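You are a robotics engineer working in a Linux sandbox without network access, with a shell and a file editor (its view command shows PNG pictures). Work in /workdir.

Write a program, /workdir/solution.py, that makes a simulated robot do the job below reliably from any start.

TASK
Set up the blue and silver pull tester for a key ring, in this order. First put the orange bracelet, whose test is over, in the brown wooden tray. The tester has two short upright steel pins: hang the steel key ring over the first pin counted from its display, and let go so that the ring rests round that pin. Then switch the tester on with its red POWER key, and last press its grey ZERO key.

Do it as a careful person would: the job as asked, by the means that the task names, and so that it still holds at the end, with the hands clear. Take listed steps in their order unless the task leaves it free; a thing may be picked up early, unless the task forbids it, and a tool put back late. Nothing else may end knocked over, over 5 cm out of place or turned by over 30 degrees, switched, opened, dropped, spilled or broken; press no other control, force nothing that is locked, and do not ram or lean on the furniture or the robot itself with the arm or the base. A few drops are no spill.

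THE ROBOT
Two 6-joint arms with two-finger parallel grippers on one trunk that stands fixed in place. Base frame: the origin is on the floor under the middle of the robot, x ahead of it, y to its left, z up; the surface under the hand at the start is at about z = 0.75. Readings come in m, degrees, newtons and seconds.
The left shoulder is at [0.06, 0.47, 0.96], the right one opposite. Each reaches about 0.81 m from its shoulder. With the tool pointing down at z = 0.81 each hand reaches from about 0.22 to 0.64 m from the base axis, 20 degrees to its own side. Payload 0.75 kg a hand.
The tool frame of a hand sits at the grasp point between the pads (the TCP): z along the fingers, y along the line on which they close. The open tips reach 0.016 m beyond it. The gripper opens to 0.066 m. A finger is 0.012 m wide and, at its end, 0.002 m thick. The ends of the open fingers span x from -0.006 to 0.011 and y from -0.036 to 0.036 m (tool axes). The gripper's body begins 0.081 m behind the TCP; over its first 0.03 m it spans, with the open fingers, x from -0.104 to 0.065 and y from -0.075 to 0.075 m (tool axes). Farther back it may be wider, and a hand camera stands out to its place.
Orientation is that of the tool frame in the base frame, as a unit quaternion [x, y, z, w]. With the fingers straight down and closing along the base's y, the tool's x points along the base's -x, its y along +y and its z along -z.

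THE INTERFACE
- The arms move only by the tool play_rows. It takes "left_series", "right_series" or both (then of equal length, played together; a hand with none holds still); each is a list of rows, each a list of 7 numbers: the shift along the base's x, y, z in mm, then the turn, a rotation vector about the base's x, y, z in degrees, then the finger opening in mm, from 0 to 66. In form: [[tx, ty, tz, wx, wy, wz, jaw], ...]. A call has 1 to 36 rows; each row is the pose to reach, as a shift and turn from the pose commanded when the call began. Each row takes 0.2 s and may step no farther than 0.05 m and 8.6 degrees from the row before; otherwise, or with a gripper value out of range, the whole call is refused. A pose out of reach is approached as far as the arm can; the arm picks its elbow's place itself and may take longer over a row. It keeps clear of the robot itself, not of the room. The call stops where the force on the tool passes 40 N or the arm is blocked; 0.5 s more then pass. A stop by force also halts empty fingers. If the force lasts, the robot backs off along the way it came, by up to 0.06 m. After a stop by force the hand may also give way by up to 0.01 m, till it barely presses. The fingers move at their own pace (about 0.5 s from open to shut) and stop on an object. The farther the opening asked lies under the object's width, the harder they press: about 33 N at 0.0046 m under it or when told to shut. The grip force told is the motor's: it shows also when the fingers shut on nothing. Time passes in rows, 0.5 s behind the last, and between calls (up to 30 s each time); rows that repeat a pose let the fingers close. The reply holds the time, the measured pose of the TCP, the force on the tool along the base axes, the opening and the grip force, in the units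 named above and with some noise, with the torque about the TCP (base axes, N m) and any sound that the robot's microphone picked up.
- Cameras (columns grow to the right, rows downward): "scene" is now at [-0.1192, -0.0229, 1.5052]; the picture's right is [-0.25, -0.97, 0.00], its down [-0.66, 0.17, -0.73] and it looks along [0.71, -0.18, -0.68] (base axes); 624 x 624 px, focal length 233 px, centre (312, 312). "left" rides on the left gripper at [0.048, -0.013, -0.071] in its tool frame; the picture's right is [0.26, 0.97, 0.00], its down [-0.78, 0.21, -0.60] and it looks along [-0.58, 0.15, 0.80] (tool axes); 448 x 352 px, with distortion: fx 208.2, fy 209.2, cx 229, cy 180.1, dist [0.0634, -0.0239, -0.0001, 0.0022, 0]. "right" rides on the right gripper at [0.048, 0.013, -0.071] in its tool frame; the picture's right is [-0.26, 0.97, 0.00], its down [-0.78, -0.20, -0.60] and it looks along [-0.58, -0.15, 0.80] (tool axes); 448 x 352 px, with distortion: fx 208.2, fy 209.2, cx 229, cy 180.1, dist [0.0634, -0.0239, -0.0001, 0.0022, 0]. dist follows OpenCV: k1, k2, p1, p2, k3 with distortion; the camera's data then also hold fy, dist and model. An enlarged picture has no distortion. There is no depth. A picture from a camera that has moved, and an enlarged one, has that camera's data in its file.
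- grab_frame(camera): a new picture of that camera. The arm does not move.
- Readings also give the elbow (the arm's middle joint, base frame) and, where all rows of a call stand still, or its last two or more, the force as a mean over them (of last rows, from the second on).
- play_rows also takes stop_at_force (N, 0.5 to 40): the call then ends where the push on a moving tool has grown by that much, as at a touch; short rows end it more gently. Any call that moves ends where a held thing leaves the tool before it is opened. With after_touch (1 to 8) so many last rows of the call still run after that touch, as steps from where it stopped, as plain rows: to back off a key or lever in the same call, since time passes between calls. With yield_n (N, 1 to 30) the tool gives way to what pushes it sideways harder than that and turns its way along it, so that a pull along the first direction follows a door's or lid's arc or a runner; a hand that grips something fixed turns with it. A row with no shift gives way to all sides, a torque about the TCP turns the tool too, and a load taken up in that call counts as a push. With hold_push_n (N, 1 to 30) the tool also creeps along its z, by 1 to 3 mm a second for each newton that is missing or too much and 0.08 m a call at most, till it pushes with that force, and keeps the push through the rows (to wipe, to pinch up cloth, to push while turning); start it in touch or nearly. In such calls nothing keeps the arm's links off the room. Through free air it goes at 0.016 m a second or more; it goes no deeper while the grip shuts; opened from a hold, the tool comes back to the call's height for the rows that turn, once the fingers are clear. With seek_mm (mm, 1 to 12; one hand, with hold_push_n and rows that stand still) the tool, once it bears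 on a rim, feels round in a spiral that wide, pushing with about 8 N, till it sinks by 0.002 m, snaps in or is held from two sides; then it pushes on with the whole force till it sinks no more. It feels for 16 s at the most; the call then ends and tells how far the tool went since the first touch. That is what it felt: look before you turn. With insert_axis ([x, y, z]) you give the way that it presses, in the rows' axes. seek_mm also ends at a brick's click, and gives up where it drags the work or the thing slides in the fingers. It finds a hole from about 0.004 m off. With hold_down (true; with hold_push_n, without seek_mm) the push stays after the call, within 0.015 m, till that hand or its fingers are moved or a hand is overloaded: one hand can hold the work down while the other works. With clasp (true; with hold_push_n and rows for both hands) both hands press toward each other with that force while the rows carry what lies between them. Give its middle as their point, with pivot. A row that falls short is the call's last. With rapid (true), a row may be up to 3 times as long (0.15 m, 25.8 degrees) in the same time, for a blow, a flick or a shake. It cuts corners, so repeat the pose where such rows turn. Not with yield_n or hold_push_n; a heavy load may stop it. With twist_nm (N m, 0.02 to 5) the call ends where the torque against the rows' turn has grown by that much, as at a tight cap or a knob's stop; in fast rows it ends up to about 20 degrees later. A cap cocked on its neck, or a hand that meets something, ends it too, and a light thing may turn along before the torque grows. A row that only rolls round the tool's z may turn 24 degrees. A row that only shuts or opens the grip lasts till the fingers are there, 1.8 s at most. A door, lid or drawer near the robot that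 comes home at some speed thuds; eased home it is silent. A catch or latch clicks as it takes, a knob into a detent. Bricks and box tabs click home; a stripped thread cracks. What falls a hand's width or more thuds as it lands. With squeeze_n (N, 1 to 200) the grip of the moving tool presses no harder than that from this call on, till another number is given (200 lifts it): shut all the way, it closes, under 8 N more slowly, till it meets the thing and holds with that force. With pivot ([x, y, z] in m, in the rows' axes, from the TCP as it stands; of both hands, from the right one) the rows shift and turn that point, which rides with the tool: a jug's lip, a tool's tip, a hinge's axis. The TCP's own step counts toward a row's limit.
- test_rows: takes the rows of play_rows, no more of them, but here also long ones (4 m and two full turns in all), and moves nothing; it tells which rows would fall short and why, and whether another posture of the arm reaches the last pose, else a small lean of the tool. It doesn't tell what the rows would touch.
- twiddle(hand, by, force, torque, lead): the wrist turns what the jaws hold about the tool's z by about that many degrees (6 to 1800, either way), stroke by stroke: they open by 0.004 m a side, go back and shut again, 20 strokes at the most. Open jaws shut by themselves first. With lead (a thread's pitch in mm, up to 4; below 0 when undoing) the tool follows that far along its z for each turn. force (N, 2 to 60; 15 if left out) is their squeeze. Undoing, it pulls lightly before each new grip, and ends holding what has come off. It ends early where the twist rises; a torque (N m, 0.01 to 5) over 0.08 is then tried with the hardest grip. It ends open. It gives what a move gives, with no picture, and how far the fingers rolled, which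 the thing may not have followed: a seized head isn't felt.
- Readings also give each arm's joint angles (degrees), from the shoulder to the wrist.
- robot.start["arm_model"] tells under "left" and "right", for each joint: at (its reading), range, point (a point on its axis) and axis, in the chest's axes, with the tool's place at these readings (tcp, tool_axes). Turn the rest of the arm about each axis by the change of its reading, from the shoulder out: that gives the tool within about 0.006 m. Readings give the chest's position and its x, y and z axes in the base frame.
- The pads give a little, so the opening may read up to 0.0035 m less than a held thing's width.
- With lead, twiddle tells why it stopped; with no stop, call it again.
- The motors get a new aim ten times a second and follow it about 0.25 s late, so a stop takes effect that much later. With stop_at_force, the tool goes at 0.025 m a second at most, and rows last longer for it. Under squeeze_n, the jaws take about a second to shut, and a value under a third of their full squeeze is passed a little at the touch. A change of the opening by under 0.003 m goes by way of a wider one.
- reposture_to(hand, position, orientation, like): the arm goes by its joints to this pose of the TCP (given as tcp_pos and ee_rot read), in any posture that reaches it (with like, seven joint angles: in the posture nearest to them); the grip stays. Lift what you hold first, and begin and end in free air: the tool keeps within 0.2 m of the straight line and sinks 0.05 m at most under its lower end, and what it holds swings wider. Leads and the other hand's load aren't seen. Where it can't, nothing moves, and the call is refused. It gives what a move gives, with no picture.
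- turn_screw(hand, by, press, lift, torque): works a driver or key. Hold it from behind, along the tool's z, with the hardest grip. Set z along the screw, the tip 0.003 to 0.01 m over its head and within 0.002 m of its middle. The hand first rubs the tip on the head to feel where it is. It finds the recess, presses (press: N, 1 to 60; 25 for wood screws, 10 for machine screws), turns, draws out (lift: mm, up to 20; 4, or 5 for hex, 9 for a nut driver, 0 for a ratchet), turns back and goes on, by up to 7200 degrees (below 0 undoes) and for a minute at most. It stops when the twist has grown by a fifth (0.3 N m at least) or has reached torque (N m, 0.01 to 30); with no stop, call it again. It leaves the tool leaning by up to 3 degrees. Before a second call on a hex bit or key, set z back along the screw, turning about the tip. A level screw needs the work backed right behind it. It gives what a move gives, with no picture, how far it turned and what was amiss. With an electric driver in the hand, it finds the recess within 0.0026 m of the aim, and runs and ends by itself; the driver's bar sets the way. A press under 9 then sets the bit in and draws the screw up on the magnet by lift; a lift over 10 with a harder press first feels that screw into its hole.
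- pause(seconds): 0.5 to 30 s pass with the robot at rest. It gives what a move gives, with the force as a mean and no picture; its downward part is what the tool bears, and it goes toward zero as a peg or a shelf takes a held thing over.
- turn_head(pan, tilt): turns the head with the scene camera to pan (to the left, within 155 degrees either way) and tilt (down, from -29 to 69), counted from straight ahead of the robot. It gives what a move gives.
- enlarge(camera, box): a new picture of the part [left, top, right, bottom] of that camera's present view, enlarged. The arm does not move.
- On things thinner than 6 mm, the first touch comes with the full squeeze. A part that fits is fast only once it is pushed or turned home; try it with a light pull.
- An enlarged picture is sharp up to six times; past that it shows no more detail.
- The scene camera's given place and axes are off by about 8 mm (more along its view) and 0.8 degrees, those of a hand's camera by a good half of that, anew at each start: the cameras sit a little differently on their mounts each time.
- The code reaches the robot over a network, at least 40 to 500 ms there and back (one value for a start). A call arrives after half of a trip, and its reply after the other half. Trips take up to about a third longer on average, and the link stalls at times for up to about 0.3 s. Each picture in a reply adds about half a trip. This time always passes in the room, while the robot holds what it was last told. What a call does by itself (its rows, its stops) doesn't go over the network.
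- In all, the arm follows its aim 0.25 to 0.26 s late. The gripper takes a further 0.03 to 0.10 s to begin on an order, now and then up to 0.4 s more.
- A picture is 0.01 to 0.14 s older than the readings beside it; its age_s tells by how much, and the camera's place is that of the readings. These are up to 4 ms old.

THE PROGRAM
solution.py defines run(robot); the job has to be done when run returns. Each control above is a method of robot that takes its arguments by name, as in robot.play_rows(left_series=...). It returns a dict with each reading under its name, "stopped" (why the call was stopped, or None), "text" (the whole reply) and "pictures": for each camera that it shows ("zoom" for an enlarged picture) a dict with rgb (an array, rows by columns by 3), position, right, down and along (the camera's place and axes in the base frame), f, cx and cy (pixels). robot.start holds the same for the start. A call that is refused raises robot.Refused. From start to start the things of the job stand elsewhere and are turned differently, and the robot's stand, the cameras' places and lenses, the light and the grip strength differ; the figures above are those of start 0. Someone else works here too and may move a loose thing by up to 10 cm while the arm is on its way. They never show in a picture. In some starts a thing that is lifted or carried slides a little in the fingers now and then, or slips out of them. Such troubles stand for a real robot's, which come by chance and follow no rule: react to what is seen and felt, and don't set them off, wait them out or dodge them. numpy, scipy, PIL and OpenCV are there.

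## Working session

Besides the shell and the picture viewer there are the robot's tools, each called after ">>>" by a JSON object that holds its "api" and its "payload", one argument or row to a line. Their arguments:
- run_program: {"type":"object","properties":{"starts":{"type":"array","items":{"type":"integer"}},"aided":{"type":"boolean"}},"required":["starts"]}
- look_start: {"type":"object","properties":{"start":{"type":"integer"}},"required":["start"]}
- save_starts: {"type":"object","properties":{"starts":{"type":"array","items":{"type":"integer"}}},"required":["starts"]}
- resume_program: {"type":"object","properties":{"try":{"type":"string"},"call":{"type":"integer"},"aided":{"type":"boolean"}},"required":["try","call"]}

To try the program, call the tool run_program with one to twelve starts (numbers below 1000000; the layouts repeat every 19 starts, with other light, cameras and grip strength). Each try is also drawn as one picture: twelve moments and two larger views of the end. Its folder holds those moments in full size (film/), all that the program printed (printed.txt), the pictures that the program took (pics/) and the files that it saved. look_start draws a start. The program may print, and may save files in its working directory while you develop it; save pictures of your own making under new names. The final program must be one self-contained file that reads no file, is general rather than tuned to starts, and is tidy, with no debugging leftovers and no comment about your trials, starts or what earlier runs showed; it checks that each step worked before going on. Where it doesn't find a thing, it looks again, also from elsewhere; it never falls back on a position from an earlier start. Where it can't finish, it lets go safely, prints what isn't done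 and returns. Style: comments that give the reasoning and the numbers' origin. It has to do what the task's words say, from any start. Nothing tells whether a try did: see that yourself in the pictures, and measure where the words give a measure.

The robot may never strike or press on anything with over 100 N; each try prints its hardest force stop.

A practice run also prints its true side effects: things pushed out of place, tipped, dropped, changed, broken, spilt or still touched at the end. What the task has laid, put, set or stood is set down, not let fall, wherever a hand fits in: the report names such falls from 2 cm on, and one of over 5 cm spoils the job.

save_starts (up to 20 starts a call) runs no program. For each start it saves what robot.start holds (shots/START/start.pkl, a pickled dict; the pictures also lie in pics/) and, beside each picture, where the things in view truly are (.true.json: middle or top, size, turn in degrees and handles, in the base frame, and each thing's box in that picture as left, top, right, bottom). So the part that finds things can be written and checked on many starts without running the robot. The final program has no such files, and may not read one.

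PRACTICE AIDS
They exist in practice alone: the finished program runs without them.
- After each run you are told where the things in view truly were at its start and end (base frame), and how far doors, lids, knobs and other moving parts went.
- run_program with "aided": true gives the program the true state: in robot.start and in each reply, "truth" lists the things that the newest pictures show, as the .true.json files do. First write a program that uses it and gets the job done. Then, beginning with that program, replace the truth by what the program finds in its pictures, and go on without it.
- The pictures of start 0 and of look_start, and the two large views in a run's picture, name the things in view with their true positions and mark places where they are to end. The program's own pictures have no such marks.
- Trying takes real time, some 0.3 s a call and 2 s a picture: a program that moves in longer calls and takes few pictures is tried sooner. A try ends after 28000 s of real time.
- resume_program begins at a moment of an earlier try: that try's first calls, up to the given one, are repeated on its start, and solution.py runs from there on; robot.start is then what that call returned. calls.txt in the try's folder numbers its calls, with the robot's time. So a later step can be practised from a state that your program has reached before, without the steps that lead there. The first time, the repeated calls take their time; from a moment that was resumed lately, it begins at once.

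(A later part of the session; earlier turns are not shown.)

```bash
cd /workdir && cat src/c_arm.py
```

```text
# -------------------------------------------------------------------------------------- arms

class Chain:
    """An arm's kinematics, from the robot's own model of it."""

    def __init__(self, start, side):
        model = start["arm_model"][side]
        chest = Pose(np.transpose(start["chest axes"]), np.array(start["chest position"]) * 1000 - DESK)
        self.real = np.linalg.norm(model["axis"], axis=1) > 0.5      # one listed joint is a dummy
        self.angles = np.array(model["at"])[self.real]
        self.limits = np.array(model["range"])[self.real].T
        self.points = chest(np.array(model["point"]) * 1000)[self.real]
        self.axes = (np.array(model["axis"]) @ chest.axes.T)[self.real]
        axes = Rotation.from_matrix(np.transpose(model["tool_axes"])).as_matrix()
        self.tip = chest * Pose(axes, np.array(model["tcp"]) * 1000 + axes @ TIP)
        self.shoulder = self.points[1]

    def forward(self, angles):
        """The hand's pose, and its shift and turn for a degree at each joint."""
        link, axes, points = Pose(np.eye(3), np.zeros(3)), [], []
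        for axis, point, turned in zip(self.axes, self.points,
                                       turn(self.axes * (angles - self.angles)[:, None])):
            axes.append(link.axes @ axis)
            points.append(link(point))
            link = link * Pose(turned, point - turned @ point)
        pose = link * self.tip
        return pose, np.c_[np.radians(np.cross(axes, pose.at - points)), axes].T

    def solve(self, goal, angles):
        """The joint angles for a pose, by damped Newton steps from the given ones."""
        for _ in range(25):
            pose, rates = self.forward(angles)
            error = np.r_[goal.at - pose.at, turn_between(pose.axes, goal.axes)]
            if np.abs(error).max() < 0.01:
                break
            step = np.linalg.solve(rates.T @ rates + 0.003 * np.eye(6), rates.T @ error)
            angles = np.clip(angles + step * min(1, 20 / np.abs(step).max()), *self.limits)
        return angles


class Arm:
    """One arm with its gripper and camera. Its poses are true ones, as far as they are known."""

    def __init__(self, robot, side):
        self.robot, self.side = robot, side
        self.chain = Chain(robot.start, side)
        self.inward = -np.sign(self.chain.shoulder[1])      # the way to turn toward the other arm
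        self.jaw = 66.0                                     # the opening that the next rows ask for
        self.trail = np.zeros(6)                            # each joint's command minus its reading
        self.sightings = []                                 # joint readings, each with the true pose
        self.offsets = np.zeros(6)                          # each joint's true angle minus its reading
        self.rest = Pose(np.eye(3), np.zeros(3))            # the turn and shift that they don't explain
        self.take(robot.start)
        self.mount = self.pose.inverse() * View(robot.start["pictures"][side]).pose

    def take(self, reply):
        axes = Rotation.from_quat(reply[self.side + "_ee_rot"]).as_matrix()
        read = Pose(axes, np.array(reply[self.side + "_tcp_pos"]) * 1000 - DESK + axes @ TIP)
        # The pose is read to 0.1 mm, the angles only to 0.1 degrees, which is 1 mm at the hand.
        self.angles = self.chain.solve(read, np.array(reply[self.side + "_joint angles"])[self.chain.real])
        self.width = reply[self.side + "_gripper_width"] * 1000
        self.upward_force = reply[self.side + "_force"][2]
        self.heard = str(reply.get("heard"))

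    def pose_at(self, angles):
        bent = self.chain.forward(angles + self.offsets)[0]
        return Pose(self.rest.axes @ bent.axes, bent.at + self.rest.at)

    def angles_for(self, pose, near):
        bent = Pose(self.rest.axes.T @ pose.axes, pose.at - self.rest.at)
        return self.chain.solve(bent, near + self.offsets) - self.offsets

    @property
    def pose(self):
        return self.pose_at(self.angles)

    @property
    def shoulder(self):
        return self.chain.shoulder + self.rest.at

    @property
    def stretched(self):
        """Whether the elbow is so straight that friction can read as the 40 N that stop a call."""
        return self.angles[2] < 48

    def outward(self, point):
        """The heading from the shoulder to a point."""
        return bearing(point - self.shoulder)

    def lean_for(self, point):
        """The lean that keeps the elbow bent at a point.

        With the wrist over 550 from the shoulder, friction alone reads nearly as much as the 40 N
        that stop a call. Past 42 degrees the camera would come too near the desk.
        """
        beyond = apart(point, self.shoulder) - 540
        return float(np.clip(np.degrees(np.arcsin(np.clip(beyond / WRIST, 0, 1))), 15, 42))

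    def lookouts(self):
        """Poses from which the camera looks down on the desk between the robot and the tester."""
        return [Pose(hand_axes(60 * self.inward, -12), [290, y * self.inward, 130]) for y in (-200, -70, -340, -480)]

    def plan(self, goals, step):
        """Joint angles along straight lines through the goals, each with the trail to lead them by.

        A joint that changes direction stands still until its command has crossed twice its
        trail, which is 20 mm at the hand for the shoulder. So the lead changes sides quickly.
        """
        angles, trail, start, plan = self.angles, self.trail, self.pose, []
        for goal in goals:
            shift, swing = goal.at - start.at, turn_between(start.axes, goal.axes)
            # 4.5 degrees of the 8.6 that a row may turn leave room for the lead to change sides.
            count = int(max(np.linalg.norm(shift) / step, np.linalg.norm(swing) / 4.5)) + 1
            for share in np.arange(1, count + 1) / count:
                on_line = Pose(turn(swing * share) @ start.axes, start.at + shift * share)
                angles, earlier = self.angles_for(on_line, angles), angles
                trail = np.clip(trail + 15 * (angles - earlier), np.minimum(trail, -TRAIL), np.maximum(trail, TRAIL))
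                plan.append((angles, trail))
            start = goal
        return plan

    def row(self, angles):
        """The row that commands these joint angles."""
        origin, aim = self.chain.forward(self.angles + self.trail)[0], self.chain.forward(angles)[0]
        return np.r_[aim.at - origin.at, turn_between(origin.axes, aim.axes), self.jaw]

    def manages(self, goals, tester, support, margin):
        """Whether the hand gets through the goals at ease, clear of all that is higher than support."""
        boxes = [np.mgrid[x0:x1:12j, y0:y1:12j, z0:z1:3j].reshape(3, -1).T for x0, x1, y0, y1, z0, z1 in HAND]
        finger = np.linspace(FINGER[[2, 4]], FINGER[[1, 5]], 9).reshape(-1, 3) + [0, self.jaw / 2, 0]
        hand = np.vstack([*boxes, finger, finger * [1, -1, 1]])
        obstacles = higher_than(support + 5)        # the flat foot may be trodden on
        plan = [angles for angles, _ in self.plan(goals, 20)]
        for angles in plan:
            points = (tester.inverse() * self.pose_at(angles))(hand)[:, None]
            gaps = np.maximum(obstacles[:, 0::2] - points, points - obstacles[:, 1::2]).max(-1)
            # With its elbow or its wrist nearly straight, the arm cannot follow a line.
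            if gaps.min() < 4 or min(angles[2] - 25, angles[4] - 15, np.abs(self.chain.limits - angles).min() - 3) < 0:
                return False
        # The robot knows its own body best. Corrections and the lead take the command nearer and lower.
        rows = np.array([self.row(angles) for angles in plan[::len(plan) // 36 + 1]])
        rows[:, :3] -= [margin / 2, 0, margin]
        return "fall short" not in self.robot.test_rows(**{self.side + "_series": rows.tolist()})["text"]

    def play(self, rows, **options):
        series = [np.r_[np.zeros(6), self.jaw]]
        for row in rows:
            # A row may step 50 mm and 8.6 degrees; a longer one is split.
            step = row - series[-1]
            count = int(max(np.linalg.norm(step[:3]) / 49, np.linalg.norm(step[3:6]) / 8.4)) + 1
            series += list(np.linspace(series[-1], row, count + 1)[1:])
        reply = self.robot.play_rows(**{self.side + "_series": np.array(series[1:]).tolist()}, **options)
        self.take(reply)
        if reply["stopped"]:
            self.trail = np.zeros(6)
            raise Trouble(reply["stopped"])

    def move(self, goal, step=22):
        """One go along a straight line. A call has 36 rows at most, and the last lets the arm settle."""
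        for _ in range(4):
            plan, before = self.plan([goal], step), self.angles
            rows = [self.row(angles + trail) for angles, trail in plan[:30]]
            self.play(rows + rows[-1:])
            angles, trail = plan[:30][-1]
            # A joint that stood still has stored the step that it was to make.
            stood = (np.abs(self.angles - before) < 0.12) & (len(plan) == 1)
            self.trail = np.where(stood, np.clip(trail + angles - self.angles, -2 * TRAIL, 2 * TRAIL),
                                  np.clip(trail, -TRAIL, TRAIL))
            if len(plan) <= 30:
                return

    def settle(self, goal, within):
        """Move, and correct until the readings are within so many mm of the goal, or twice that in height."""
        for _ in range(6):
            self.move(goal, step=15)
            off = np.linalg.norm((self.pose.at - goal.at) * [1, 1, 0.5])
            if off < within and np.linalg.norm(turn_between(self.pose.axes, goal.axes)) < 0.5 * within:
                return
        if off > within + 4:
            raise Trouble(f"the {self.side} hand stays {off:.0f} mm from its aim")

    def travel(self, goal):
        """Go to a pose over the top of the tester, whose knob is 82 high."""
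        if self.stretched:
            # Raising the shoulder and bending the elbow one after the other halves that reading.
            for step in ([0, -2, 0, 0, 0, 0], [0, 0, 2.5, 0, 0, 0]):
                self.play([self.row(self.angles + np.multiply(step, count)) for count in range(1, 10)])
                self.trail = np.sign(step) * TRAIL
        if self.pose.at[2] < 100:
            self.settle(self.pose.at_height(120), 10)
        if goal.at[2] < 100:
            self.move(goal.at_height(120))
        self.move(goal)

    def park(self):
        """Leave the head camera a free view of the desk."""
        aside = Pose(hand_axes(0, 0), self.shoulder + [240, -90 * self.inward, 90])
        if apart(self.pose.at, aside.at) > 40:
            self.travel(aside)

    def push(self, by):
        """Lower the command and correct nothing, so that no joint turns back and the push only grows."""
        self.play([[0, 0, -by, 0, 0, 0, self.jaw]] * 2)

    def touch_down(self, goal, beyond, due=5, proof=3):
        """Sink in short steps until something bears the hand, or it is beyond mm under the goal.

        Gives the height left. Friction reads as 3 to 8 N on the way down, so a touch is known by the
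        hand falling behind its steps while the force grows past what it read in free air.
        """
        free_force, behind = 5.0, 0.0
        height = self.pose.at[2] - goal.at[2]
        for _ in range(40):
            stride = np.clip(height / 2.5, 2, 5)
            if behind or self.stretched:
                self.push(stride)
            else:
                self.move(goal.shifted(UP * (height - stride)))
            sunk = height + goal.at[2] - self.pose.at[2]
            height -= sunk
            behind = behind + stride - sunk if sunk < stride / 2 else 0.0
            if not behind:
                free_force = np.clip(self.upward_force, free_force, 9)
            # Where a touch is due, less proof will do. Friction alone can hold the hand back by 25 mm.
            if height < -beyond or self.upward_force > free_force + (proof if height < due else 6) or behind > 30:
                break
        # Fingers that slide on a surface under load can set off the 40 N stop, so the touch is
        # eased to 8 N. The arm gives 2.5 N for each mm at most.
        if self.upward_force > 9:
            self.push((8 - self.upward_force) / 2.5)
        return height

    def grip(self, jaw, **options):
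        """Open or shut by 4 mm a row. At their own pace the fingers can flick a light thing away."""
        openings = np.linspace(self.width, jaw, max(int(abs(jaw - self.width) / 4), 1) + 1)[1:]
        self.jaw = float(jaw)
        self.play([[0, 0, 0, 0, 0, 0, opening] for opening in (*openings, jaw)], **options)

    def finger_mask(self, view, pose):
        mask = np.zeros(view.rgb.shape[:2], np.uint8)
        for side in (1, -1):
            outline = view.pixels(pose((FINGER + [0, self.width / 2, 0]) * [1, side, 1]))
            cv2.fillPoly(mask, [np.int32(np.round(outline * 16))], 255, cv2.LINE_AA, 4)
        return mask

    def picture(self, box):
        reply = self.robot.enlarge(camera=self.side, box=list(box))
        return View(reply["pictures"]["zoom"], self.pose * self.mount)

    def look(self, box=(0, 0, 448, 352)):
        """A picture of the hand camera, with the fingers blanked out."""
        view = self.picture(box)
        view.rgb[ndimage.binary_dilation(self.finger_mask(view, self.pose), iterations=2)] = np.nan
        return view

    def find_mount(self):
        """Shift the camera on its mount until both fingertips are drawn where they are seen.

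        Its turn on the mount is under half a degree, which the shift takes up near the fingers.
        """
        view, pose = self.picture((100, 45, 356, 246)), self.pose
        tips = pose([[0, self.width / 2, 0], [0, -self.width / 2, 0]])
        seen, mount = np.log(cv2.GaussianBlur(view.rgb[..., 0], (0, 0), 0.7) + 40), self.mount

        def misses(place):
            view.pose = pose * Pose(mount.axes, place)
            return (view.pixels(tips) - found).ravel()

        for reach in (55, 4):       # 55 pixels are 15 mm, three times the stated error
            drawn, found, worst = 255 - self.finger_mask(view, pose), [], 1.0
            for tip in view.pixels(tips):
                score, offset = best_match(cv2.getRectSubPix(seen, (57 + 2 * reach,) * 2, tuple(tip)),
                                           cv2.getRectSubPix(drawn, (57, 57), tuple(tip)))
                found.append(tip + offset[::-1])
                worst = min(worst, score)
            mount = Pose(mount.axes, least_squares(misses, mount.at).x)
        if worst < 0.85 or np.abs(misses(mount.at)).max() > 3:
            return False
        self.mount = mount
        return True

    def locate(self, tester):
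        """Learn the arm's error from how its camera sees the tester; tells whether that worked."""
        view, pose = self.look(), self.pose
        # The stated error is some mm and up to 6 degrees. One sighting leaves 4 mm and 1 degree of it.
        spread, reaches = np.repeat([4.0, 1.0], 3), (10, 6, 4, 3, 2)
        if not self.sightings:
            spread, reaches = np.repeat([20.0, 5.0], 3), (10, 8, 6, 4, 3, 2, 2)
            pose = pose.shifted(-TESTER.match(view, tester, top_of("console"), 58, 52, 1.5)[1])

        def moved(numbers):
            return Pose(turn(numbers[3:]) @ pose.axes, pose.at + numbers[:3])

        numbers, share = TESTER.fit(view, lambda n: (moved(n) * self.mount, tester), spread, reaches)
        if share < 0.7 or np.abs(numbers / spread).max() > 3.5:
            return False
        self.learn(moved(numbers))
        return True

    def learn(self, true):
        """Put the error down to offsets of the joints, so that it carries over to other postures."""
        def costs(numbers):
            # A sighting is good to 1.7 mm and 0.4 degrees. The light wrist joints are off the most,
            # and the last three numbers are the head camera's error in placing the tester.
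            misses = [numbers / [1, 1, 1.2, 2.5, 2.5, 2.2, 8, 8, 1]]
            for angles, seen in self.sightings:
                bent = self.chain.forward(angles + numbers[:6])[0]
                misses += [(bent.at + numbers[6:] - seen.at) / 1.7, turn_between(seen.axes, bent.axes) / 0.4]
            return np.concatenate(misses)

        self.sightings.append((self.angles, true))
        self.offsets = least_squares(costs, np.zeros(9), method="lm").x[:6]
        bent = self.chain.forward(self.angles + self.offsets)[0]
        self.rest = Pose(true.axes @ bent.axes.T, true.at - bent.at)
```

```bash
cd /workdir && cat src/d_job.py
```

```text
# ----------------------------------------------------------------------------------- the job

class Job:
    """The four steps, each with a check by sight. The right hand is on the tray's side."""

    def __init__(self, robot):
        self.head, self.left, self.right = Head(robot), Arm(robot, "left"), Arm(robot, "right")
        self.troubles = (Trouble, robot.Refused)
        self.tester = None
        self.last_key = None        # the key that clicked last
        self.way_back = []          # the poses that a held thing has come through

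    def accomplish(self, is_done, act):
        """Act until the step is seen to be done; tells whether it is."""
        for attempt in range(ATTEMPTS + 1):
            try:
                self.survey(attempt)
                if is_done():
                    return True
                if attempt < ATTEMPTS:
                    act()
            except self.troubles as trouble:
                print("Trouble:", trouble)
                self.let_go()
        return False

    def survey(self, attempt):
        """Clear the view and aim the head; after a failure, from another side."""
        self.left.park()
        self.right.park()
        self.head.turn(*((0, 52), (0, 52), (-15, 48), (15, 48))[attempt % 4])
        self.tester = self.tester or self.head.find_tester()

    def let_go(self):
        """Set a held thing down where it was taken up, and bring the hands clear."""
        way, self.way_back = self.way_back, []
        for arm in (self.left, self.right):
            # Fingers that have just lost their load take a second to shut; then they read zero.
            arm.take(arm.robot.pause(seconds=1))
            if way and arm.jaw == 0 and arm.width > 0.3:
                with contextlib.suppress(*self.troubles):
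                    for pose in way[:0:-1]:
                        arm.settle(pose, 8)
                with contextlib.suppress(*self.troubles):
                    arm.touch_down(arm.pose.at_height(way[0].at[2]), 6, proof=1.5)
                with contextlib.suppress(*self.troubles):
                    arm.grip(arm.width + 16)
            with contextlib.suppress(*self.troubles):
                arm.park()

    def calibrate(self, arm):
        """Once for each arm: find its camera's mount, and then its error at the tester's console."""
        if arm.sightings:
            return
        arm.jaw = 50.0
        for pose in arm.lookouts():
            arm.travel(pose)
            if arm.find_mount():
                break
        else:
            raise Trouble(f"the {arm.side} camera does not see its fingertips")
        arm.jaw = 66.0
        console = self.tester(top_of("console"))
        back = max(50, apart(console, arm.shoulder) - 550)
        for swing in (15, -10, 35):
            heading = arm.outward(console) + swing * arm.inward
            arm.travel(Pose(hand_axes(heading, 10), console + turn(UP * heading) @ [-back, 0, 55 + back / 4]))
            if arm.locate(self.tester):
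                return
        raise Trouble(f"the {arm.side} camera does not see the tester")

    def on_desk(self, thing):
        """Where the head sees a thing on the desk, or None."""
        centre = BENCH
        for half, search in ((520, 500), (100, 15)):
            score, centre = thing.find(self.head.look(centre, half).blank(self.tester, OBSTACLES), centre, search)
        return centre if score > thing.seen else None

    def on_deck(self):
        """Where the head sees the ring on the tester's deck, or None."""
        middle = self.tester(top_of("deck"))
        view = self.head.look(self.tester.at, 115).blank(self.tester, higher_than(DECK_Z))
        score, centre = RING_BY_GLINT.find(view, middle, 105)
        return centre if score > RING_BY_GLINT.seen and abs(self.tester.inverse()(centre)[0]) < 50 else None

    def seek_by_hand(self, thing, arm):
        """Search the desk with a hand's camera."""
        for pose in arm.lookouts():
            arm.travel(pose)
            score, centre = thing.find(arm.look(), pose.at * [1, 1, 0], 200)
            if score > thing.seen:
                return centre
        raise Trouble(f"the {thing.name} is not seen")

    def clear_height(self, start, end, radius):
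        """How high a thing of this radius must go to pass the tester between two points."""
        points = self.tester.inverse()(np.linspace(start, end, 40))[:, None, :2]
        gaps = np.maximum(OBSTACLES[:, 0:4:2] - points, points - OBSTACLES[:, 1:4:2]).max(-1)
        return OBSTACLES[(gaps < radius).any(0), 5].max(initial=0) + 15

    def pick_up(self, arm, thing, centre, lean, hold, gate, tray=None):
        """Grip a thing so that its centre lies at hold, in level axes of the hand, and carry it to gate."""
        def grasp_at(point):
            return Pose(hand_axes(heading, lean), point - turn(UP * heading) @ hold)

        def look():
            return arm.look().blank(self.tester, higher_than(support))

        arm.jaw, support = 48.0, centre[2]
        low = max(gate.at[2], self.clear_height(centre, gate.at, 1.5 * thing.radius) - hold[2])
        headings = sorted(np.arange(-35, 176, 15) * arm.inward, key=lambda one: abs(one - bearing(gate.axes[:, 2])))
        for (height, margin), heading in itertools.product(((low, 24), (low, 10), (110, 10)), headings):
            grasp = grasp_at(centre)
            if tray and abs(beyond_rim(tray, grasp.at)) < 30:
                continue        # the fingers would take the rim along
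            # With little lean the camera looks down steeply, so an error in height matters little.
            hover = Pose(hand_axes(heading, 10), grasp.at + turn(UP * heading) @ [-20, 0, 35 + thing.radius])
            above = grasp.at_height(support + thing.heights[-1] * 1.4 + 12)
            if arm.manages([hover.at_height(120), hover, above, grasp, grasp.at_height(height), gate.at_height(height)],
                           self.tester, support, margin):
                break
        else:
            raise Trouble(f"the {thing.name} is out of the hand's reach")
        arm.travel(hover)
        arm.settle(hover, 8)
        score, centre = thing.find(look(), centre, 22)
        if score < thing.seen:
            raise Trouble(f"the {thing.name} is no longer where it was")
        for _ in range(3):
            grasp = grasp_at(centre)
            arm.settle(grasp.at_height(above.at[2]), 4)
            if arm.touch_down(grasp, 8) > 10:
                raise Trouble(f"the fingers do not get down beside the {thing.name}")
            if thing is BRACELET:
                break
            # Seen at a slant, an error in height looks like one in place. Now the height is known.
            meant = arm.pose.at + turn(UP * heading) @ hold
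            score, centre = RING_BY_GLINT.find(look(), meant, 10)
            if score < RING_BY_GLINT.seen or (np.abs((centre - meant) @ turn(UP * heading))[:2] < [3.2, 5]).all():
                break
            arm.settle(arm.pose.shifted(UP * 15), 4)
        else:
            raise Trouble("the fingers do not come to stand on both sides of the ring")
        self.way_back = [grasp]
        arm.grip(0, squeeze_n=thing.squeeze)
        if not thing.widths[0] < arm.width < thing.widths[1]:
            self.release(arm, 48)
            raise Trouble(f"the fingers missed the {thing.name}")
        self.carry(arm, grasp.at_height(height), gate.at_height(height), gate)

    def carry(self, arm, *poses, within=6):
        for pose in poses:
            self.way_back.append(pose)
            arm.settle(pose, within)
            if arm.width < 2:
                raise Trouble(f"the {arm.side} hand has lost its load")

    def release(self, arm, jaw):
        self.way_back = []
        arm.grip(jaw)

    def bracelet_in_tray(self):
        tray, view = self.head.find_tray()
        score, centre = BRACELET.find(view, tray(UP * TRAY_FLOOR[2]), 130)
        return score > BRACELET.seen and beyond_rim(tray, centre) < -BRACELET.radius

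    def stow_bracelet(self):
        arm = self.right
        tray, view = self.head.find_tray()
        centre = self.on_desk(BRACELET)
        self.calibrate(arm)
        spot = free_spot(view, tray, arm.shoulder)
        if centre is None:
            centre = self.seek_by_hand(BRACELET, arm)
        lean, outward = arm.lean_for(spot), arm.outward(spot)
        hold = np.array([-lean / 6, -BRACELET.radius, -sole(lean)])

        def holding(point, heading):
            return Pose(hand_axes(heading, lean), point - turn(UP * heading) @ hold)

        seat = holding(spot, outward + 15)
        gate = holding((arm.shoulder + turn(UP * outward) @ [330, 0, 0]) * [1, 1, 0] + UP * 42, outward + 70)
        porch = holding(spot - turn(UP * outward) @ [190, 0, -44], outward + 40)
        self.pick_up(arm, BRACELET, centre, lean, hold, gate, tray)
        self.carry(arm, porch, within=3)
        if not self.head.tray_stays(tray):
            raise Trouble("the tray is no longer where it was")
        arm.move(seat.at_height(porch.at[2] + 4), step=8)
        if arm.touch_down(seat, 3, due=20, proof=1.5) > 24:
            raise Trouble("the bracelet does not get down into the tray")
        self.release(arm, 28)

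    def ring_round_pin(self):
        centre = self.on_deck()
        return centre is not None and apart(centre, self.tester.at) < 9

    def hang_ring(self):
        arm, tester = self.left, self.tester
        thing, centre = RING_BY_GLINT, self.on_deck()
        if centre is None:
            thing, centre = RING, self.on_desk(RING)
        self.calibrate(arm)
        if centre is None:
            centre = self.seek_by_hand(RING, arm)
        lean, heading = arm.lean_for(tester.at), bearing(tester.axes[:, 0]) - 70
        hold = np.array([-4, 0, -sole(lean)])
        axes = hand_axes(heading, lean)
        self.pick_up(arm, thing, centre, lean, hold, Pose(axes, tester([-105, 5, 40])))
        score, centre = RING_BY_GLINT.find(arm.look((140, 70, 320, 211)), arm.pose.at + UP * hold[2], 12)
        if score < 0.3:
            raise Trouble("the ring is not seen level between the fingers")
        held = arm.pose.inverse()(centre)
        self.carry(arm, Pose(axes, tester([-38, 15, 64])))
        arm.locate(tester)
        seat = Pose(axes, tester([0, 1.5, DECK_Z]) - axes @ held)
        self.carry(arm, seat.at_height(PIN_TOP + 15), within=3)
        if arm.touch_down(seat, 3, proof=1.5) > 10:
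            raise Trouble("the ring does not go down over the pin")
        self.release(arm, 41)

    def display_lit(self):
        """The display is blank when off; when on, its dark figures cover about a quarter of it."""
        middle = top_of("display")
        seen = self.head.look(self.tester(middle), 100).colours(self.tester(grid(10, 24, 0.5) + middle))[..., 1]
        return np.mean(seen < 0.65 * np.percentile(seen, 85)) > 0.08

    def press(self, key):
        arm, top = self.left, self.tester(top_of(key))
        lean = arm.lean_for(top)
        on_key = Pose(hand_axes(arm.outward(top), lean), top + UP * sole(lean))
        self.calibrate(arm)
        arm.jaw = 66.0
        arm.travel(on_key.shifted(-60 * on_key.axes[:, 2]))
        if not arm.locate(self.tester):
            raise Trouble(f"the left camera does not see the {key} key")
        arm.grip(0)
        arm.settle(on_key.shifted(UP * 14), 2.5)
        self.last_key = None
        arm.move(on_key.shifted(UP * 4), step=5)
        for _ in range(10):
            if "click" in arm.heard or arm.upward_force > 22:
                break
            arm.push(3)
        if "click" in arm.heard:
            self.last_key = key
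            arm.push(2)
        arm.move(on_key.shifted(UP * 45), step=12)

    def switch_on(self):
        self.press("POWER")

    def zeroed(self):
        return self.last_key == "ZERO" and self.display_lit()

    def zero(self):
        self.press("ZERO" if self.display_lit() else "POWER")


def run(robot):
    job = Job(robot)
    steps = [("put the bracelet in the tray", job.bracelet_in_tray, job.stow_bracelet),
             ("hang the ring over the first pin", job.ring_round_pin, job.hang_ring),
             ("switch the tester on", job.display_lit, job.switch_on),
             ("press ZERO", job.zeroed, job.zero)]
    # The order is part of the job, so it ends at the first step that cannot be done.
    while steps and job.accomplish(*steps[0][1:]):
        steps.pop(0)
    print("Not done: " + "; ".join(name for name, _, _ in steps) if steps else "All four steps are done.")
```

```bash
cd /workdir && cat dev/exp_drop.py dev/hooks.py dev/ed.py dev/lg.sh dev/sum.sh dev/show.py dev/trk.py dev/disp.py; ls; ls tries* 2>/dev/null | tail -20
```

```text
_SETS=[[(-72,10),(-58,10),(-50,12),(-16,4),(0,-26)],[(-66,30),(-53,0),(-11,0),(0,36),(9,3)],[(-62,0),(-35,15),(0,11),(0,-12),(48,20)]]
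_DROPS=[]
_c0=Job.carry
def _c1(s,arm,*poses,within=6):
    if arm.side=='left' and within==3 and _DROPS:
        p=_DROPS.pop(0); g=poses[0].shifted([*p,0]); arm.settle(g,3)
        arm.jaw=45.;arm.play([[0,0,0,0,0,0,45]]*3); arm.grip(0)
        raise Trouble('DROP %s -> %s tilt %s'%(p,s.tester.inverse()(_own('large key ring')),_R[0].truth['large key ring'].get('tilt')))
    _c0(s,arm,*poses,within=within)
Job.carry=_c1
def _run(robot):
    job=Job(robot); job.survey(0)
    _DROPS.extend(_SETS[0 if job.tester.at[0]>500 else 1 if job.tester.at[1]>20 else 2])
    while _DROPS:
        n=len(_DROPS)
        if not job.accomplish(job.ring_round_pin,job.hang_ring): return print('FAILED')
        if _DROPS:
            try: job.hang_ring()
            except Trouble as t: print(t); job.let_go()
            if not _DROPS: print(job.accomplish(job.ring_round_pin,job.hang_ring))
        if n==len(_DROPS): return

# ---- dev hooks
import pickle as _pk, time as _tm
np.set_printoptions(suppress=True, precision=1, linewidth=220)
_LOG=open('log.txt','w')
def dbg(*a): print(*a,file=_LOG,flush=True)
class _Rec:
    def __init__(s,robot): s._r=robot; s.start=robot.start; s.Refused=robot.Refused; s.log=[('start',{},robot.start)]; s.truth={}; s._t(robot.start)
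    def _t(s,o):
        for t in o.get('truth') or []: s.truth[t['name']]=t
    def __getattr__(s,n):
        def f(**k):
            o=getattr(s._r,n)(**k); s.log.append((n,k,o)); s._t(o)
            if o.get('stopped'): dbg('   STOPPED',len(s.log)-1,o['stopped'])
            for key in o:
                if 'sound' in key or 'heard' in key: dbg('   SOUND',len(s.log)-1,o[key])
            return o
        return f
_R=[None]
def _n(): return len(_R[0].log)-1
def _wrap(cls,name,show):
    f=getattr(cls,name)
    def g(self,*a,**k):
        r=f(self,*a,**k); dbg(_n(),name,*show(self,r,*a,**k)); return r
    setattr(cls,name,g)
_wrap(Arm,'move',lambda s,r,*g,**k:(s.side[0],g[-1].at,'err',s.pose.at-g[-1].at,turn_between(g[-1].axes,s.pose.axes),'Fz',s.upward_force,'w %.1f'%s.width,'q',s.angles.round().astype(int),_held(s)))
_wrap(Arm,'grip',lambda s,r,*a,**k:(a,'w %.1f'%s.width,s.pose.at,'Fz',s.upward_force,_held(s)))
_wrap(Arm,'push',lambda s,r,by:('%.1f'%by,s.pose.at,'Fz',s.upward_force,_held(s)))
_wrap(Arm,'touch_down',lambda s,r,*a,**k:('%.1f'%r,s.pose.at))
_wrap(Arm,'find_mount',lambda s,r:(r,s.mount.at))
_wrap(Arm,'locate',lambda s,r,*a:(r,s.offsets,s.rest.at,turn_between(np.eye(3),s.rest.axes)))
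_wrap(Model,'fit',lambda s,r,*a:(r[0],'%.2f'%r[1]))
_run=run
def run(robot):
    _R[0]=rec=_Rec(robot)
    try: _run(rec)
    finally:
        dbg('cpu',_tm.process_time()); _pk.dump(_FINDS,open('finds.pkl','wb'));_pk.dump([(n,k,o if n!='play_rows' else {a:b for a,b in o.items() if a!='pictures'}) for n,k,o in rec.log],open('rec.pkl','wb'))
def _tr(n):
    t=_R[0].truth.get(n)
    return None if not t else np.array(t.get('centre',t.get('top')))*1000-DESK
_J=[None]
_ji=Job.__init__
def _jinit(s,r): _J[0]=s; _ji(s,r)
Job.__init__=_jinit
def _own(n):
    "truth in the program's frame"
    if _tr(n) is None or _J[0].tester is None: return np.full(3,np.nan)
    return _J[0].tester(_tr(n)-_tr('tester pins')-[0,13,-18])
_N={'ring':'large key ring','bracelet':'orange bracelet'}
def _held(s):
    n=_N['ring' if s.side=='left' else 'bracelet'];d=_own(n)-s.pose.at
    if not np.linalg.norm(d)<60: return ''
    return 'obj %s tilt %s'%(d@turn(UP*bearing(s.pose.axes[:,2])),_R[0].truth[n].get('tilt'))
_wrap(Loop,'find',lambda s,r,*a:(s.name,'%.2f'%r[0],r[1],'err',(r[1]-_own(_N[s.name]))[:2],'rel',(r[1]-a[1])[:2]))
_wrap(Head,'find_tester',lambda s,r:(r.at,))
_wrap(Head,'find_tray',lambda s,r:(r[0].at,'err',r[0].at-_own('wooden tray')))
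_wrap(Arm,'manages',lambda s,r,g,*a:(r,round(bearing(g[2].axes[:,2])),g[2].at))
_print=print
def print(*a,**k):
    _print(*a,**k)
    if 'file' not in k: dbg('PRINT',*a)
for _k in('bracelet_in_tray','ring_round_pin','display_lit','zeroed'): _wrap(Job,_k,lambda s,r:(r,))
_FINDS=[]
_f0=Loop.find
def _f1(s,v,near,search):
    r=_f0(s,v,near,search)
    if search<400: _FINDS.append(dict(call=_n(),name=s.name,glint=s is RING_BY_GLINT,rgb=v.rgb.astype(np.float16),pose=(v.pose.axes,v.pose.at),focal=v.focal,centre=v.centre,near=near,search=search,res=r,true=_own(_N[s.name]),tester=(_J[0].tester.axes,_J[0].tester.at)))
    return r
Loop.find=_f1
class F:
    def __init__(s,n): s.n='/workdir/src/'+n+'.py' if '/' not in n else n; s.s=open(s.n).read()
    def rep(s,a,b):
        assert s.s.count(a)==1,(s.s.count(a),a); s.s=s.s.replace(a,b)
    def between(s,a,b,new):
        i=s.s.index(a);j=s.s.index(b,i) if b else len(s.s); s.s=s.s[:i]+new+s.s[j:]
    def __enter__(s): return s
    def __exit__(s,e,*a):
        if not e: open(s.n,'w').write(s.s)
#!/bin/bash
# usage: lg.sh run from to
d=$(ls -d /workdir/runs/*$1 | tail -1)
sed -E 's/ +/ /g; s/\[ /[/g; s/\. / /g; s/\.\]/]/g; s/ \]/]/g' $d/log.txt | awk -v a=${2:-0} -v b=${3:-9999} '{if($1+0>0)n=$1+0} n>=a&&n<=b' | cut -c1-190
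#!/bin/bash
# usage: sum.sh runprefix [pattern]
for d in /workdir/runs/$1*; do echo == $(basename $d); /workdir/dev/lg.sh $(basename $d) | grep -E "${2:-find (ring|brace)|touch_down|grip|STOP|PRINT|manages True|SOUND}" | grep -vE "find ring 0.[123].* 18\] err \[-?[0-9]{3}|find bracelet 0.[01]" | cut -c1-120; done
import sys,pickle; sys.path.insert(0,'dev')
from util import *
# usage: show.py cols height run:call,call ...
ims=[];lab=[];H=int(sys.argv[2])
for a in sys.argv[3:]:
    r,c=a.split(':');L=pickle.load(open(sorted(glob.glob(f'runs/*{r}/rec.pkl'))[-1],'rb'))
    for i in c.split(','):
        im=list(L[int(i)][2]['pictures'].values())[0]['rgb'];k=H/im.shape[0]
        ims.append(cv2.resize(im,None,fx=k,fy=k,interpolation=cv2.INTER_AREA));lab.append(r+':'+i)
sheet(ims,int(sys.argv[1]),labels=lab)
import pickle,sys,numpy as np,glob
np.set_printoptions(suppress=True,precision=0,linewidth=200)
d=sorted(glob.glob('runs/*'+sys.argv[1]))[-1]
L=pickle.load(open(d+'/rec.pkl','rb'))
side=sys.argv[4]
for i in range(int(sys.argv[2]),int(sys.argv[3])+1):
    n,k,o=L[i]
    if side+'_force' not in o: continue
    T={}
    for t in o.get('truth') or []: T.setdefault(t['name'],t)
    print(i,np.array(o[side+'_tcp_pos'])*1000-[0,0,750],'F',np.array(o[side+'_force']),*[(np.array(T[x].get('centre',T[x].get('top')))*1000-[0,0,750]) if x in T else '-' for x in sys.argv[5:]])
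import sys,pickle; sys.path.insert(0,'dev')
from util import *
import re
ims=[];lab=[]
for d in sorted(glob.glob(f'runs/{sys.argv[1]}*')):
    L=pickle.load(open(d+'/rec.pkl','rb'))
    cs=[int(l.split()[0]) for l in open(d+'/log.txt') if 'display_lit True' in l]
    for c in (cs[0],cs[-1]):
        im=L[c][2]['pictures']['zoom']['rgb'];h,w=im.shape[:2]
        ims.append(cv2.resize(im[int(h*.38):int(h*.62),int(w*.34):int(w*.66)],(200,150)));lab.append(d[-7:]+':'+str(c))
sheet(ims,6,labels=lab)
__pycache__
build.sh
dev
mont.py
pics
runs
shots
solution.py
src
start0
summ.py
```

```bash
cd /workdir && ls runs | tail -30; for d in runs/020*; do echo == $d; cat $d/printed.txt | cut -c1-150 | uniq -c; done
```

```text
013_start5
013_start7
014_start3
014_start5
014_start7
015_start5
016_start10
016_start11
016_start12
016_start14
016_start16
016_start18
016_start3
016_start5
016_start9
017_start14
018_start19
018_start20
018_start21
018_start22
018_start23
018_start25
018_start27
018_start32
018_start34
018_start36
019_start23
020_start19
020_start21
020_start25
== runs/020_start19
      1 Trouble: DROP (-62, 0) -> [-67.  -3.   4.] tilt 11
      1 Trouble: DROP (-35, 15) -> [-36.  19.  20.] tilt 0
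      1 Trouble: DROP (0, 11) -> [-20.  27.  20.] tilt 180
      1 Trouble: the fingers missed the ring
      1 Trouble: DROP (0, -12) -> [ 1. -3. 20.] tilt 180
      1 stopped in row 5 (left hand): the held thing left the tool; the commanded pose is now the measured one
      1 Trouble: stopped in row 4 (left hand): the held thing left the tool; the commanded pose is now the measured one
      1 Trouble: DROP (48, 20) -> [61. 18. 11.] tilt 140
      8 Trouble: the ring is not seen
      1 FAILED
== runs/020_start21
      1 Trouble: stopped in row 2 (left hand): the held thing left the tool; the commanded pose is now the measured one
      1 Trouble: DROP (-58, 10) -> [-110.   11.    2.] tilt 0
      1 Trouble: DROP (-50, 12) -> [-49.  13.  20.] tilt 0
      3 Trouble: the ring is not seen
      1 Trouble: stopped in row 3 (left hand): the held thing left the tool; the commanded pose is now the measured one
      3 Trouble: the ring is not seen
      1 FAILED
== runs/020_start25
      1 Trouble: DROP (-66, 30) -> [-65.  31.   5.] tilt 13
      9 Trouble: the ring is out of the hand's reach
      1 FAILED
```

View /workdir/start0/pics/000_scene.png

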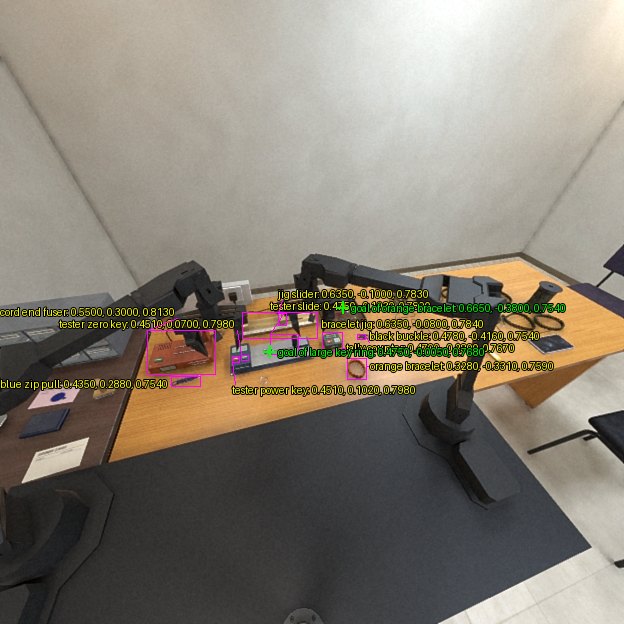

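```bash
cd /workdir && dev/lg.sh 020_start25 | grep -vE " move | push " | head -90 | uniq | cut -c1-150; cat dev/spot.py | head -30; cat dev/cover.py
```

```text
6 fit [-0.4 1.8 8.5 -0.2 0 -0.1 -8.8 -3.8 -0.1] 0.93
6 find_tester [483.7 43.7 0]
9 find ring 0.29 [487.1 39.3 18] err [253.3 -35.8] rel [3.5 53.9]
9 ring_round_pin False
10 find ring 0.29 [487.1 39.3 18] err [253.3 -35.8] rel [3.5 53.9]
11 find ring 0.48 [232.5 75 0] err [-1.3 -0.2] rel [-217.5 75]
12 find ring 0.51 [231.5 75.5 0] err [-2.3 0.3] rel [-1 0.5]
14 find_mount True [44.5 -8.4 -84]
16 fit [-1.6 -0 2.2 -0 0.8 3.7] 0.94
16 locate True [-0.7 -0 -0.4 0 0.8 3.1] [6.1 -4.6 0.2] [0.1 0.1 0.1]
18 find ring 0.37 [123.3 73.3 0] err [-110.4 -1.9] rel [-166.7 -126.7]
20 find ring 0.85 [234 74 0] err [0.2 -1.2] rel [-56 4]
21 manages False -70 [235.4 70.2 16.6]
22 manages False -85 [234.3 70 16.6]
23 manages False -55 [236.3 70.7 16.6]
24 manages False -100 [233.3 70.1 16.6]
25 manages False -40 [237.1 71.4 16.6]
26 manages False -115 [232.3 70.4 16.6]
27 manages False -25 [237.6 72.3 16.6]
28 manages False -130 [231.4 70.9 16.6]
29 manages False -10 [237.9 73.3 16.6]
30 manages False -145 [230.7 71.7 16.6]
31 manages False 5 [238 74.3 16.6]
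32 manages True -160 [230.2 72.6 16.6]
36 find ring 0.95 [236 70.5 0] err [2.2 -4.7] rel [2 -3.5]
43 touch_down 2.1 [233.2 67.7 3.4]
44 find ring 0.65 [237.9 71.1 2.1] err [4.2 -4.1] rel [1 2]
45 grip (0,) w 28.1 [232.5 69.8 3] Fz 8.8 obj [-2 -5 -1] tilt 0
49 find ring 0.65 [376.8 51.4 39.2] err [0 -0.5] rel [-2 3]
51 fit [-1.6 0.3 -0.7 -0.3 0 -0.1] 0.81
51 locate True [-0.5 0.1 -0.5 0.1 0.8 3.2] [5.5 -2.8 -0.2] [-0.1 0 0]
54 grip (0,) w 0.0 [420.6 73.2 59.2] Fz -6.7 obj [-2.2 -1.2 -54.2] tilt 13
PRINT Trouble: DROP (-66, 30) -> [-65 31 5] tilt 13
61 find ring 0.53 [405.9 73.6 18] err [-12.9 -1.2] rel [-77.7 88.2]
61 ring_round_pin False
62 find ring 0.53 [405.9 73.6 18] err [-12.9 -1.2] rel [-77.7 88.2]
63 find ring 0.59 [420 75 0] err [1.2 0.2] rel [-30 75]
64 find ring 0.62 [419.5 75 0] err [0.7 0.2] rel [-0.5 0]
64 manages False -70 [420.9 71.2 16.6]
64 manages False -85 [419.8 71 16.6]
64 manages False -55 [421.8 71.7 16.6]
64 manages False -100 [418.8 71.1 16.6]
64 manages False -40 [422.6 72.4 16.6]
64 manages False -115 [417.8 71.4 16.6]
64 manages False -25 [423.1 73.3 16.6]
64 manages False -130 [416.9 71.9 16.6]
64 manages False -10 [423.4 74.3 16.6]
64 manages False -145 [416.2 72.7 16.6]
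64 manages False 5 [423.5 75.3 16.6]
64 manages False -160 [415.7 73.6 16.6]
64 manages False 20 [423.3 76.4 16.6]
64 manages False -175 [415.5 74.7 16.6]
64 manages False 35 [422.8 77.3 16.6]
64 manages False -70 [420.9 71.2 16.6]
64 manages False -85 [419.8 71 16.6]
64 manages False -55 [421.8 71.7 16.6]
64 manages False -100 [418.8 71.1 16.6]
64 manages False -40 [422.6 72.4 16.6]
64 manages False -115 [417.8 71.4 16.6]
64 manages False -25 [423.1 73.3 16.6]
64 manages False -130 [416.9 71.9 16.6]
64 manages False -10 [423.4 74.3 16.6]
64 manages False -145 [416.2 72.7 16.6]
64 manages False 5 [423.5 75.3 16.6]
64 manages False -160 [415.7 73.6 16.6]
64 manages False 20 [423.3 76.4 16.6]
64 manages False -175 [415.5 74.7 16.6]
64 manages False 35 [422.8 77.3 16.6]
64 manages False -70 [420.9 71.2 16.6]
64 manages False -85 [419.8 71 16.6]
64 manages False -55 [421.8 71.7 16.6]
64 manages False -100 [418.8 71.1 16.6]
64 manages False -40 [422.6 72.4 16.6]
64 manages False -115 [417.8 71.4 16.6]
64 manages False -25 [423.1 73.3 16.6]
64 manages False -130 [416.9 71.9 16.6]
64 manages False -10 [423.4 74.3 16.6]
64 manages False -145 [416.2 72.7 16.6]
64 manages False 5 [423.5 75.3 16.6]
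64 manages False -160 [415.7 73.6 16.6]
64 manages False 20 [423.3 76.4 16.6]
64 manages False -175 [415.5 74.7 16.6]
64 manages False 35 [422.8 77.3 16.6]
PRINT Trouble: the ring is out of the hand's reach
69 find ring 0.50 [406.6 70.8 18] err [-12.2 -4] rel [-77 85.4]
69 ring_round_pin False
70 find ring 0.50 [406.6 70.8 18] err [-12.2 -4] rel [-77 85.4]
71 find ring 0.56 [418.5 73.5 0] err [-0.3 -1.3] rel [-31.5 73.5]
72 find ring 0.62 [420 73 0] err [1.2 -1.8] rel [1.5 -0.5]
72 manages False -70 [421.4 69.2 16.6]
import sys,pickle,re; sys.path.insert(0,'dev'); sys.path.insert(0,'.')
from util import sheet
import glob
exec(''.join(open(f'src/{n}.py').read() for n in('a_core','b_see','c_arm','d_job')))
np.set_printoptions(suppress=True,precision=0)
def views(pat):
    for d in sorted(sum([glob.glob('runs/'+p+'*') for p in pat],[])):
        try: F=pickle.load(open(d+'/finds.pkl','rb'))
        except Exception: continue
        f=F[0]
        v=View.__new__(View); v.rgb=f['rgb'].astype(np.float32); v.pose=Pose(*f['pose']); v.focal=f['focal']; v.centre=f['centre']
        yield d,v,Pose(f['tester'][0],f['near']*[1,1,0])
if __name__=='__main__':
    ims=[];lab=[]
    for d,v,tray in views(sys.argv[1:]):
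        D={}
        import inspect
        def tr(fr,ev,a):
            if ev=='return' and fr.f_code.co_name=='free_spot': D.update(fr.f_locals)
            return tr
        sys.settrace(tr); s=free_spot(v,tray,np.array([60,-470,210.])); sys.settrace(None)
        im=np.nan_to_num(v.colours(D['points'])).clip(0,255).astype(np.uint8)
        im2=im.copy(); im2[~D['bare']]=(255,255,255)
        print(d[5:],tray.inverse()(s)[:2],'room %.0f'%D['room'].max(),'near %.0f'%D['room'][:45].max(),'dist %.0f'%apart(s,[60,-470,0]))
        ims.append(np.hstack([im,im2])[::-1,::-1].copy());lab.append(d[-7:])
    sheet(ims,5,labels=lab)
import sys; sys.path.insert(0,'dev')
from spot import *
from multiprocessing import Pool
L=pickle.load(open('runs/018_start20/rec.pkl','rb'))
class R:
    start=L[0][2]; Refused=KeyError
    def test_rows(s,**k): return {'text':''}
class Got(Exception): pass
PIN=[float(x) for x in sys.argv[1:3]]
def one(p):
    job=Job(R()); t=job.tester=Pose(np.eye(3),[*PIN,0]); arm=job.left
    arm.angles=np.array([-20,-18,108,-2,90,-19.])
    gap=lambda B:np.linalg.norm(np.maximum(np.maximum(B[:,0:4:2]-p,p-B[:,1:4:2]),0),axis=1).min()
    deck=abs(p[0])<50 and -173<p[1]<56
    if deck and gap(higher_than(18))<16 and tuple(p)!=(0,-26): return '#'
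    if not deck and gap(OBSTACLES[1:])<16: return '#'
    def tr(goal): raise Got(bearing(goal.axes[:,2]))
    arm.travel=tr
    lean=arm.lean_for(t.at)
    try: job.pick_up(arm,RING,t([*p,18*deck]),lean,np.array([-4,0,-sole(lean)]),Pose(hand_axes(-70,lean),t([-105,5,40])))
    except Got as g: return '.' if abs(g.args[0]+70)<1 else 'o'
    except Trouble: return 'X'
xs=[100,85,77,68,45,35,25,12,0,-12,-25,-35,-45,-68,-77,-85,-100];ys=[120,100,80,60,40,32,24,12,0,-13,-26,-50,-70]
if __name__=='__main__':
    with Pool(8) as P: r=P.map(one,[np.array([x,y]) for x in xs for y in ys])
    print('    ',*['%4d'%y for y in ys])
    for i,x in enumerate(xs): print('%4d'%x,*['%4s'%c for c in r[i*len(ys):(i+1)*len(ys)]])
```

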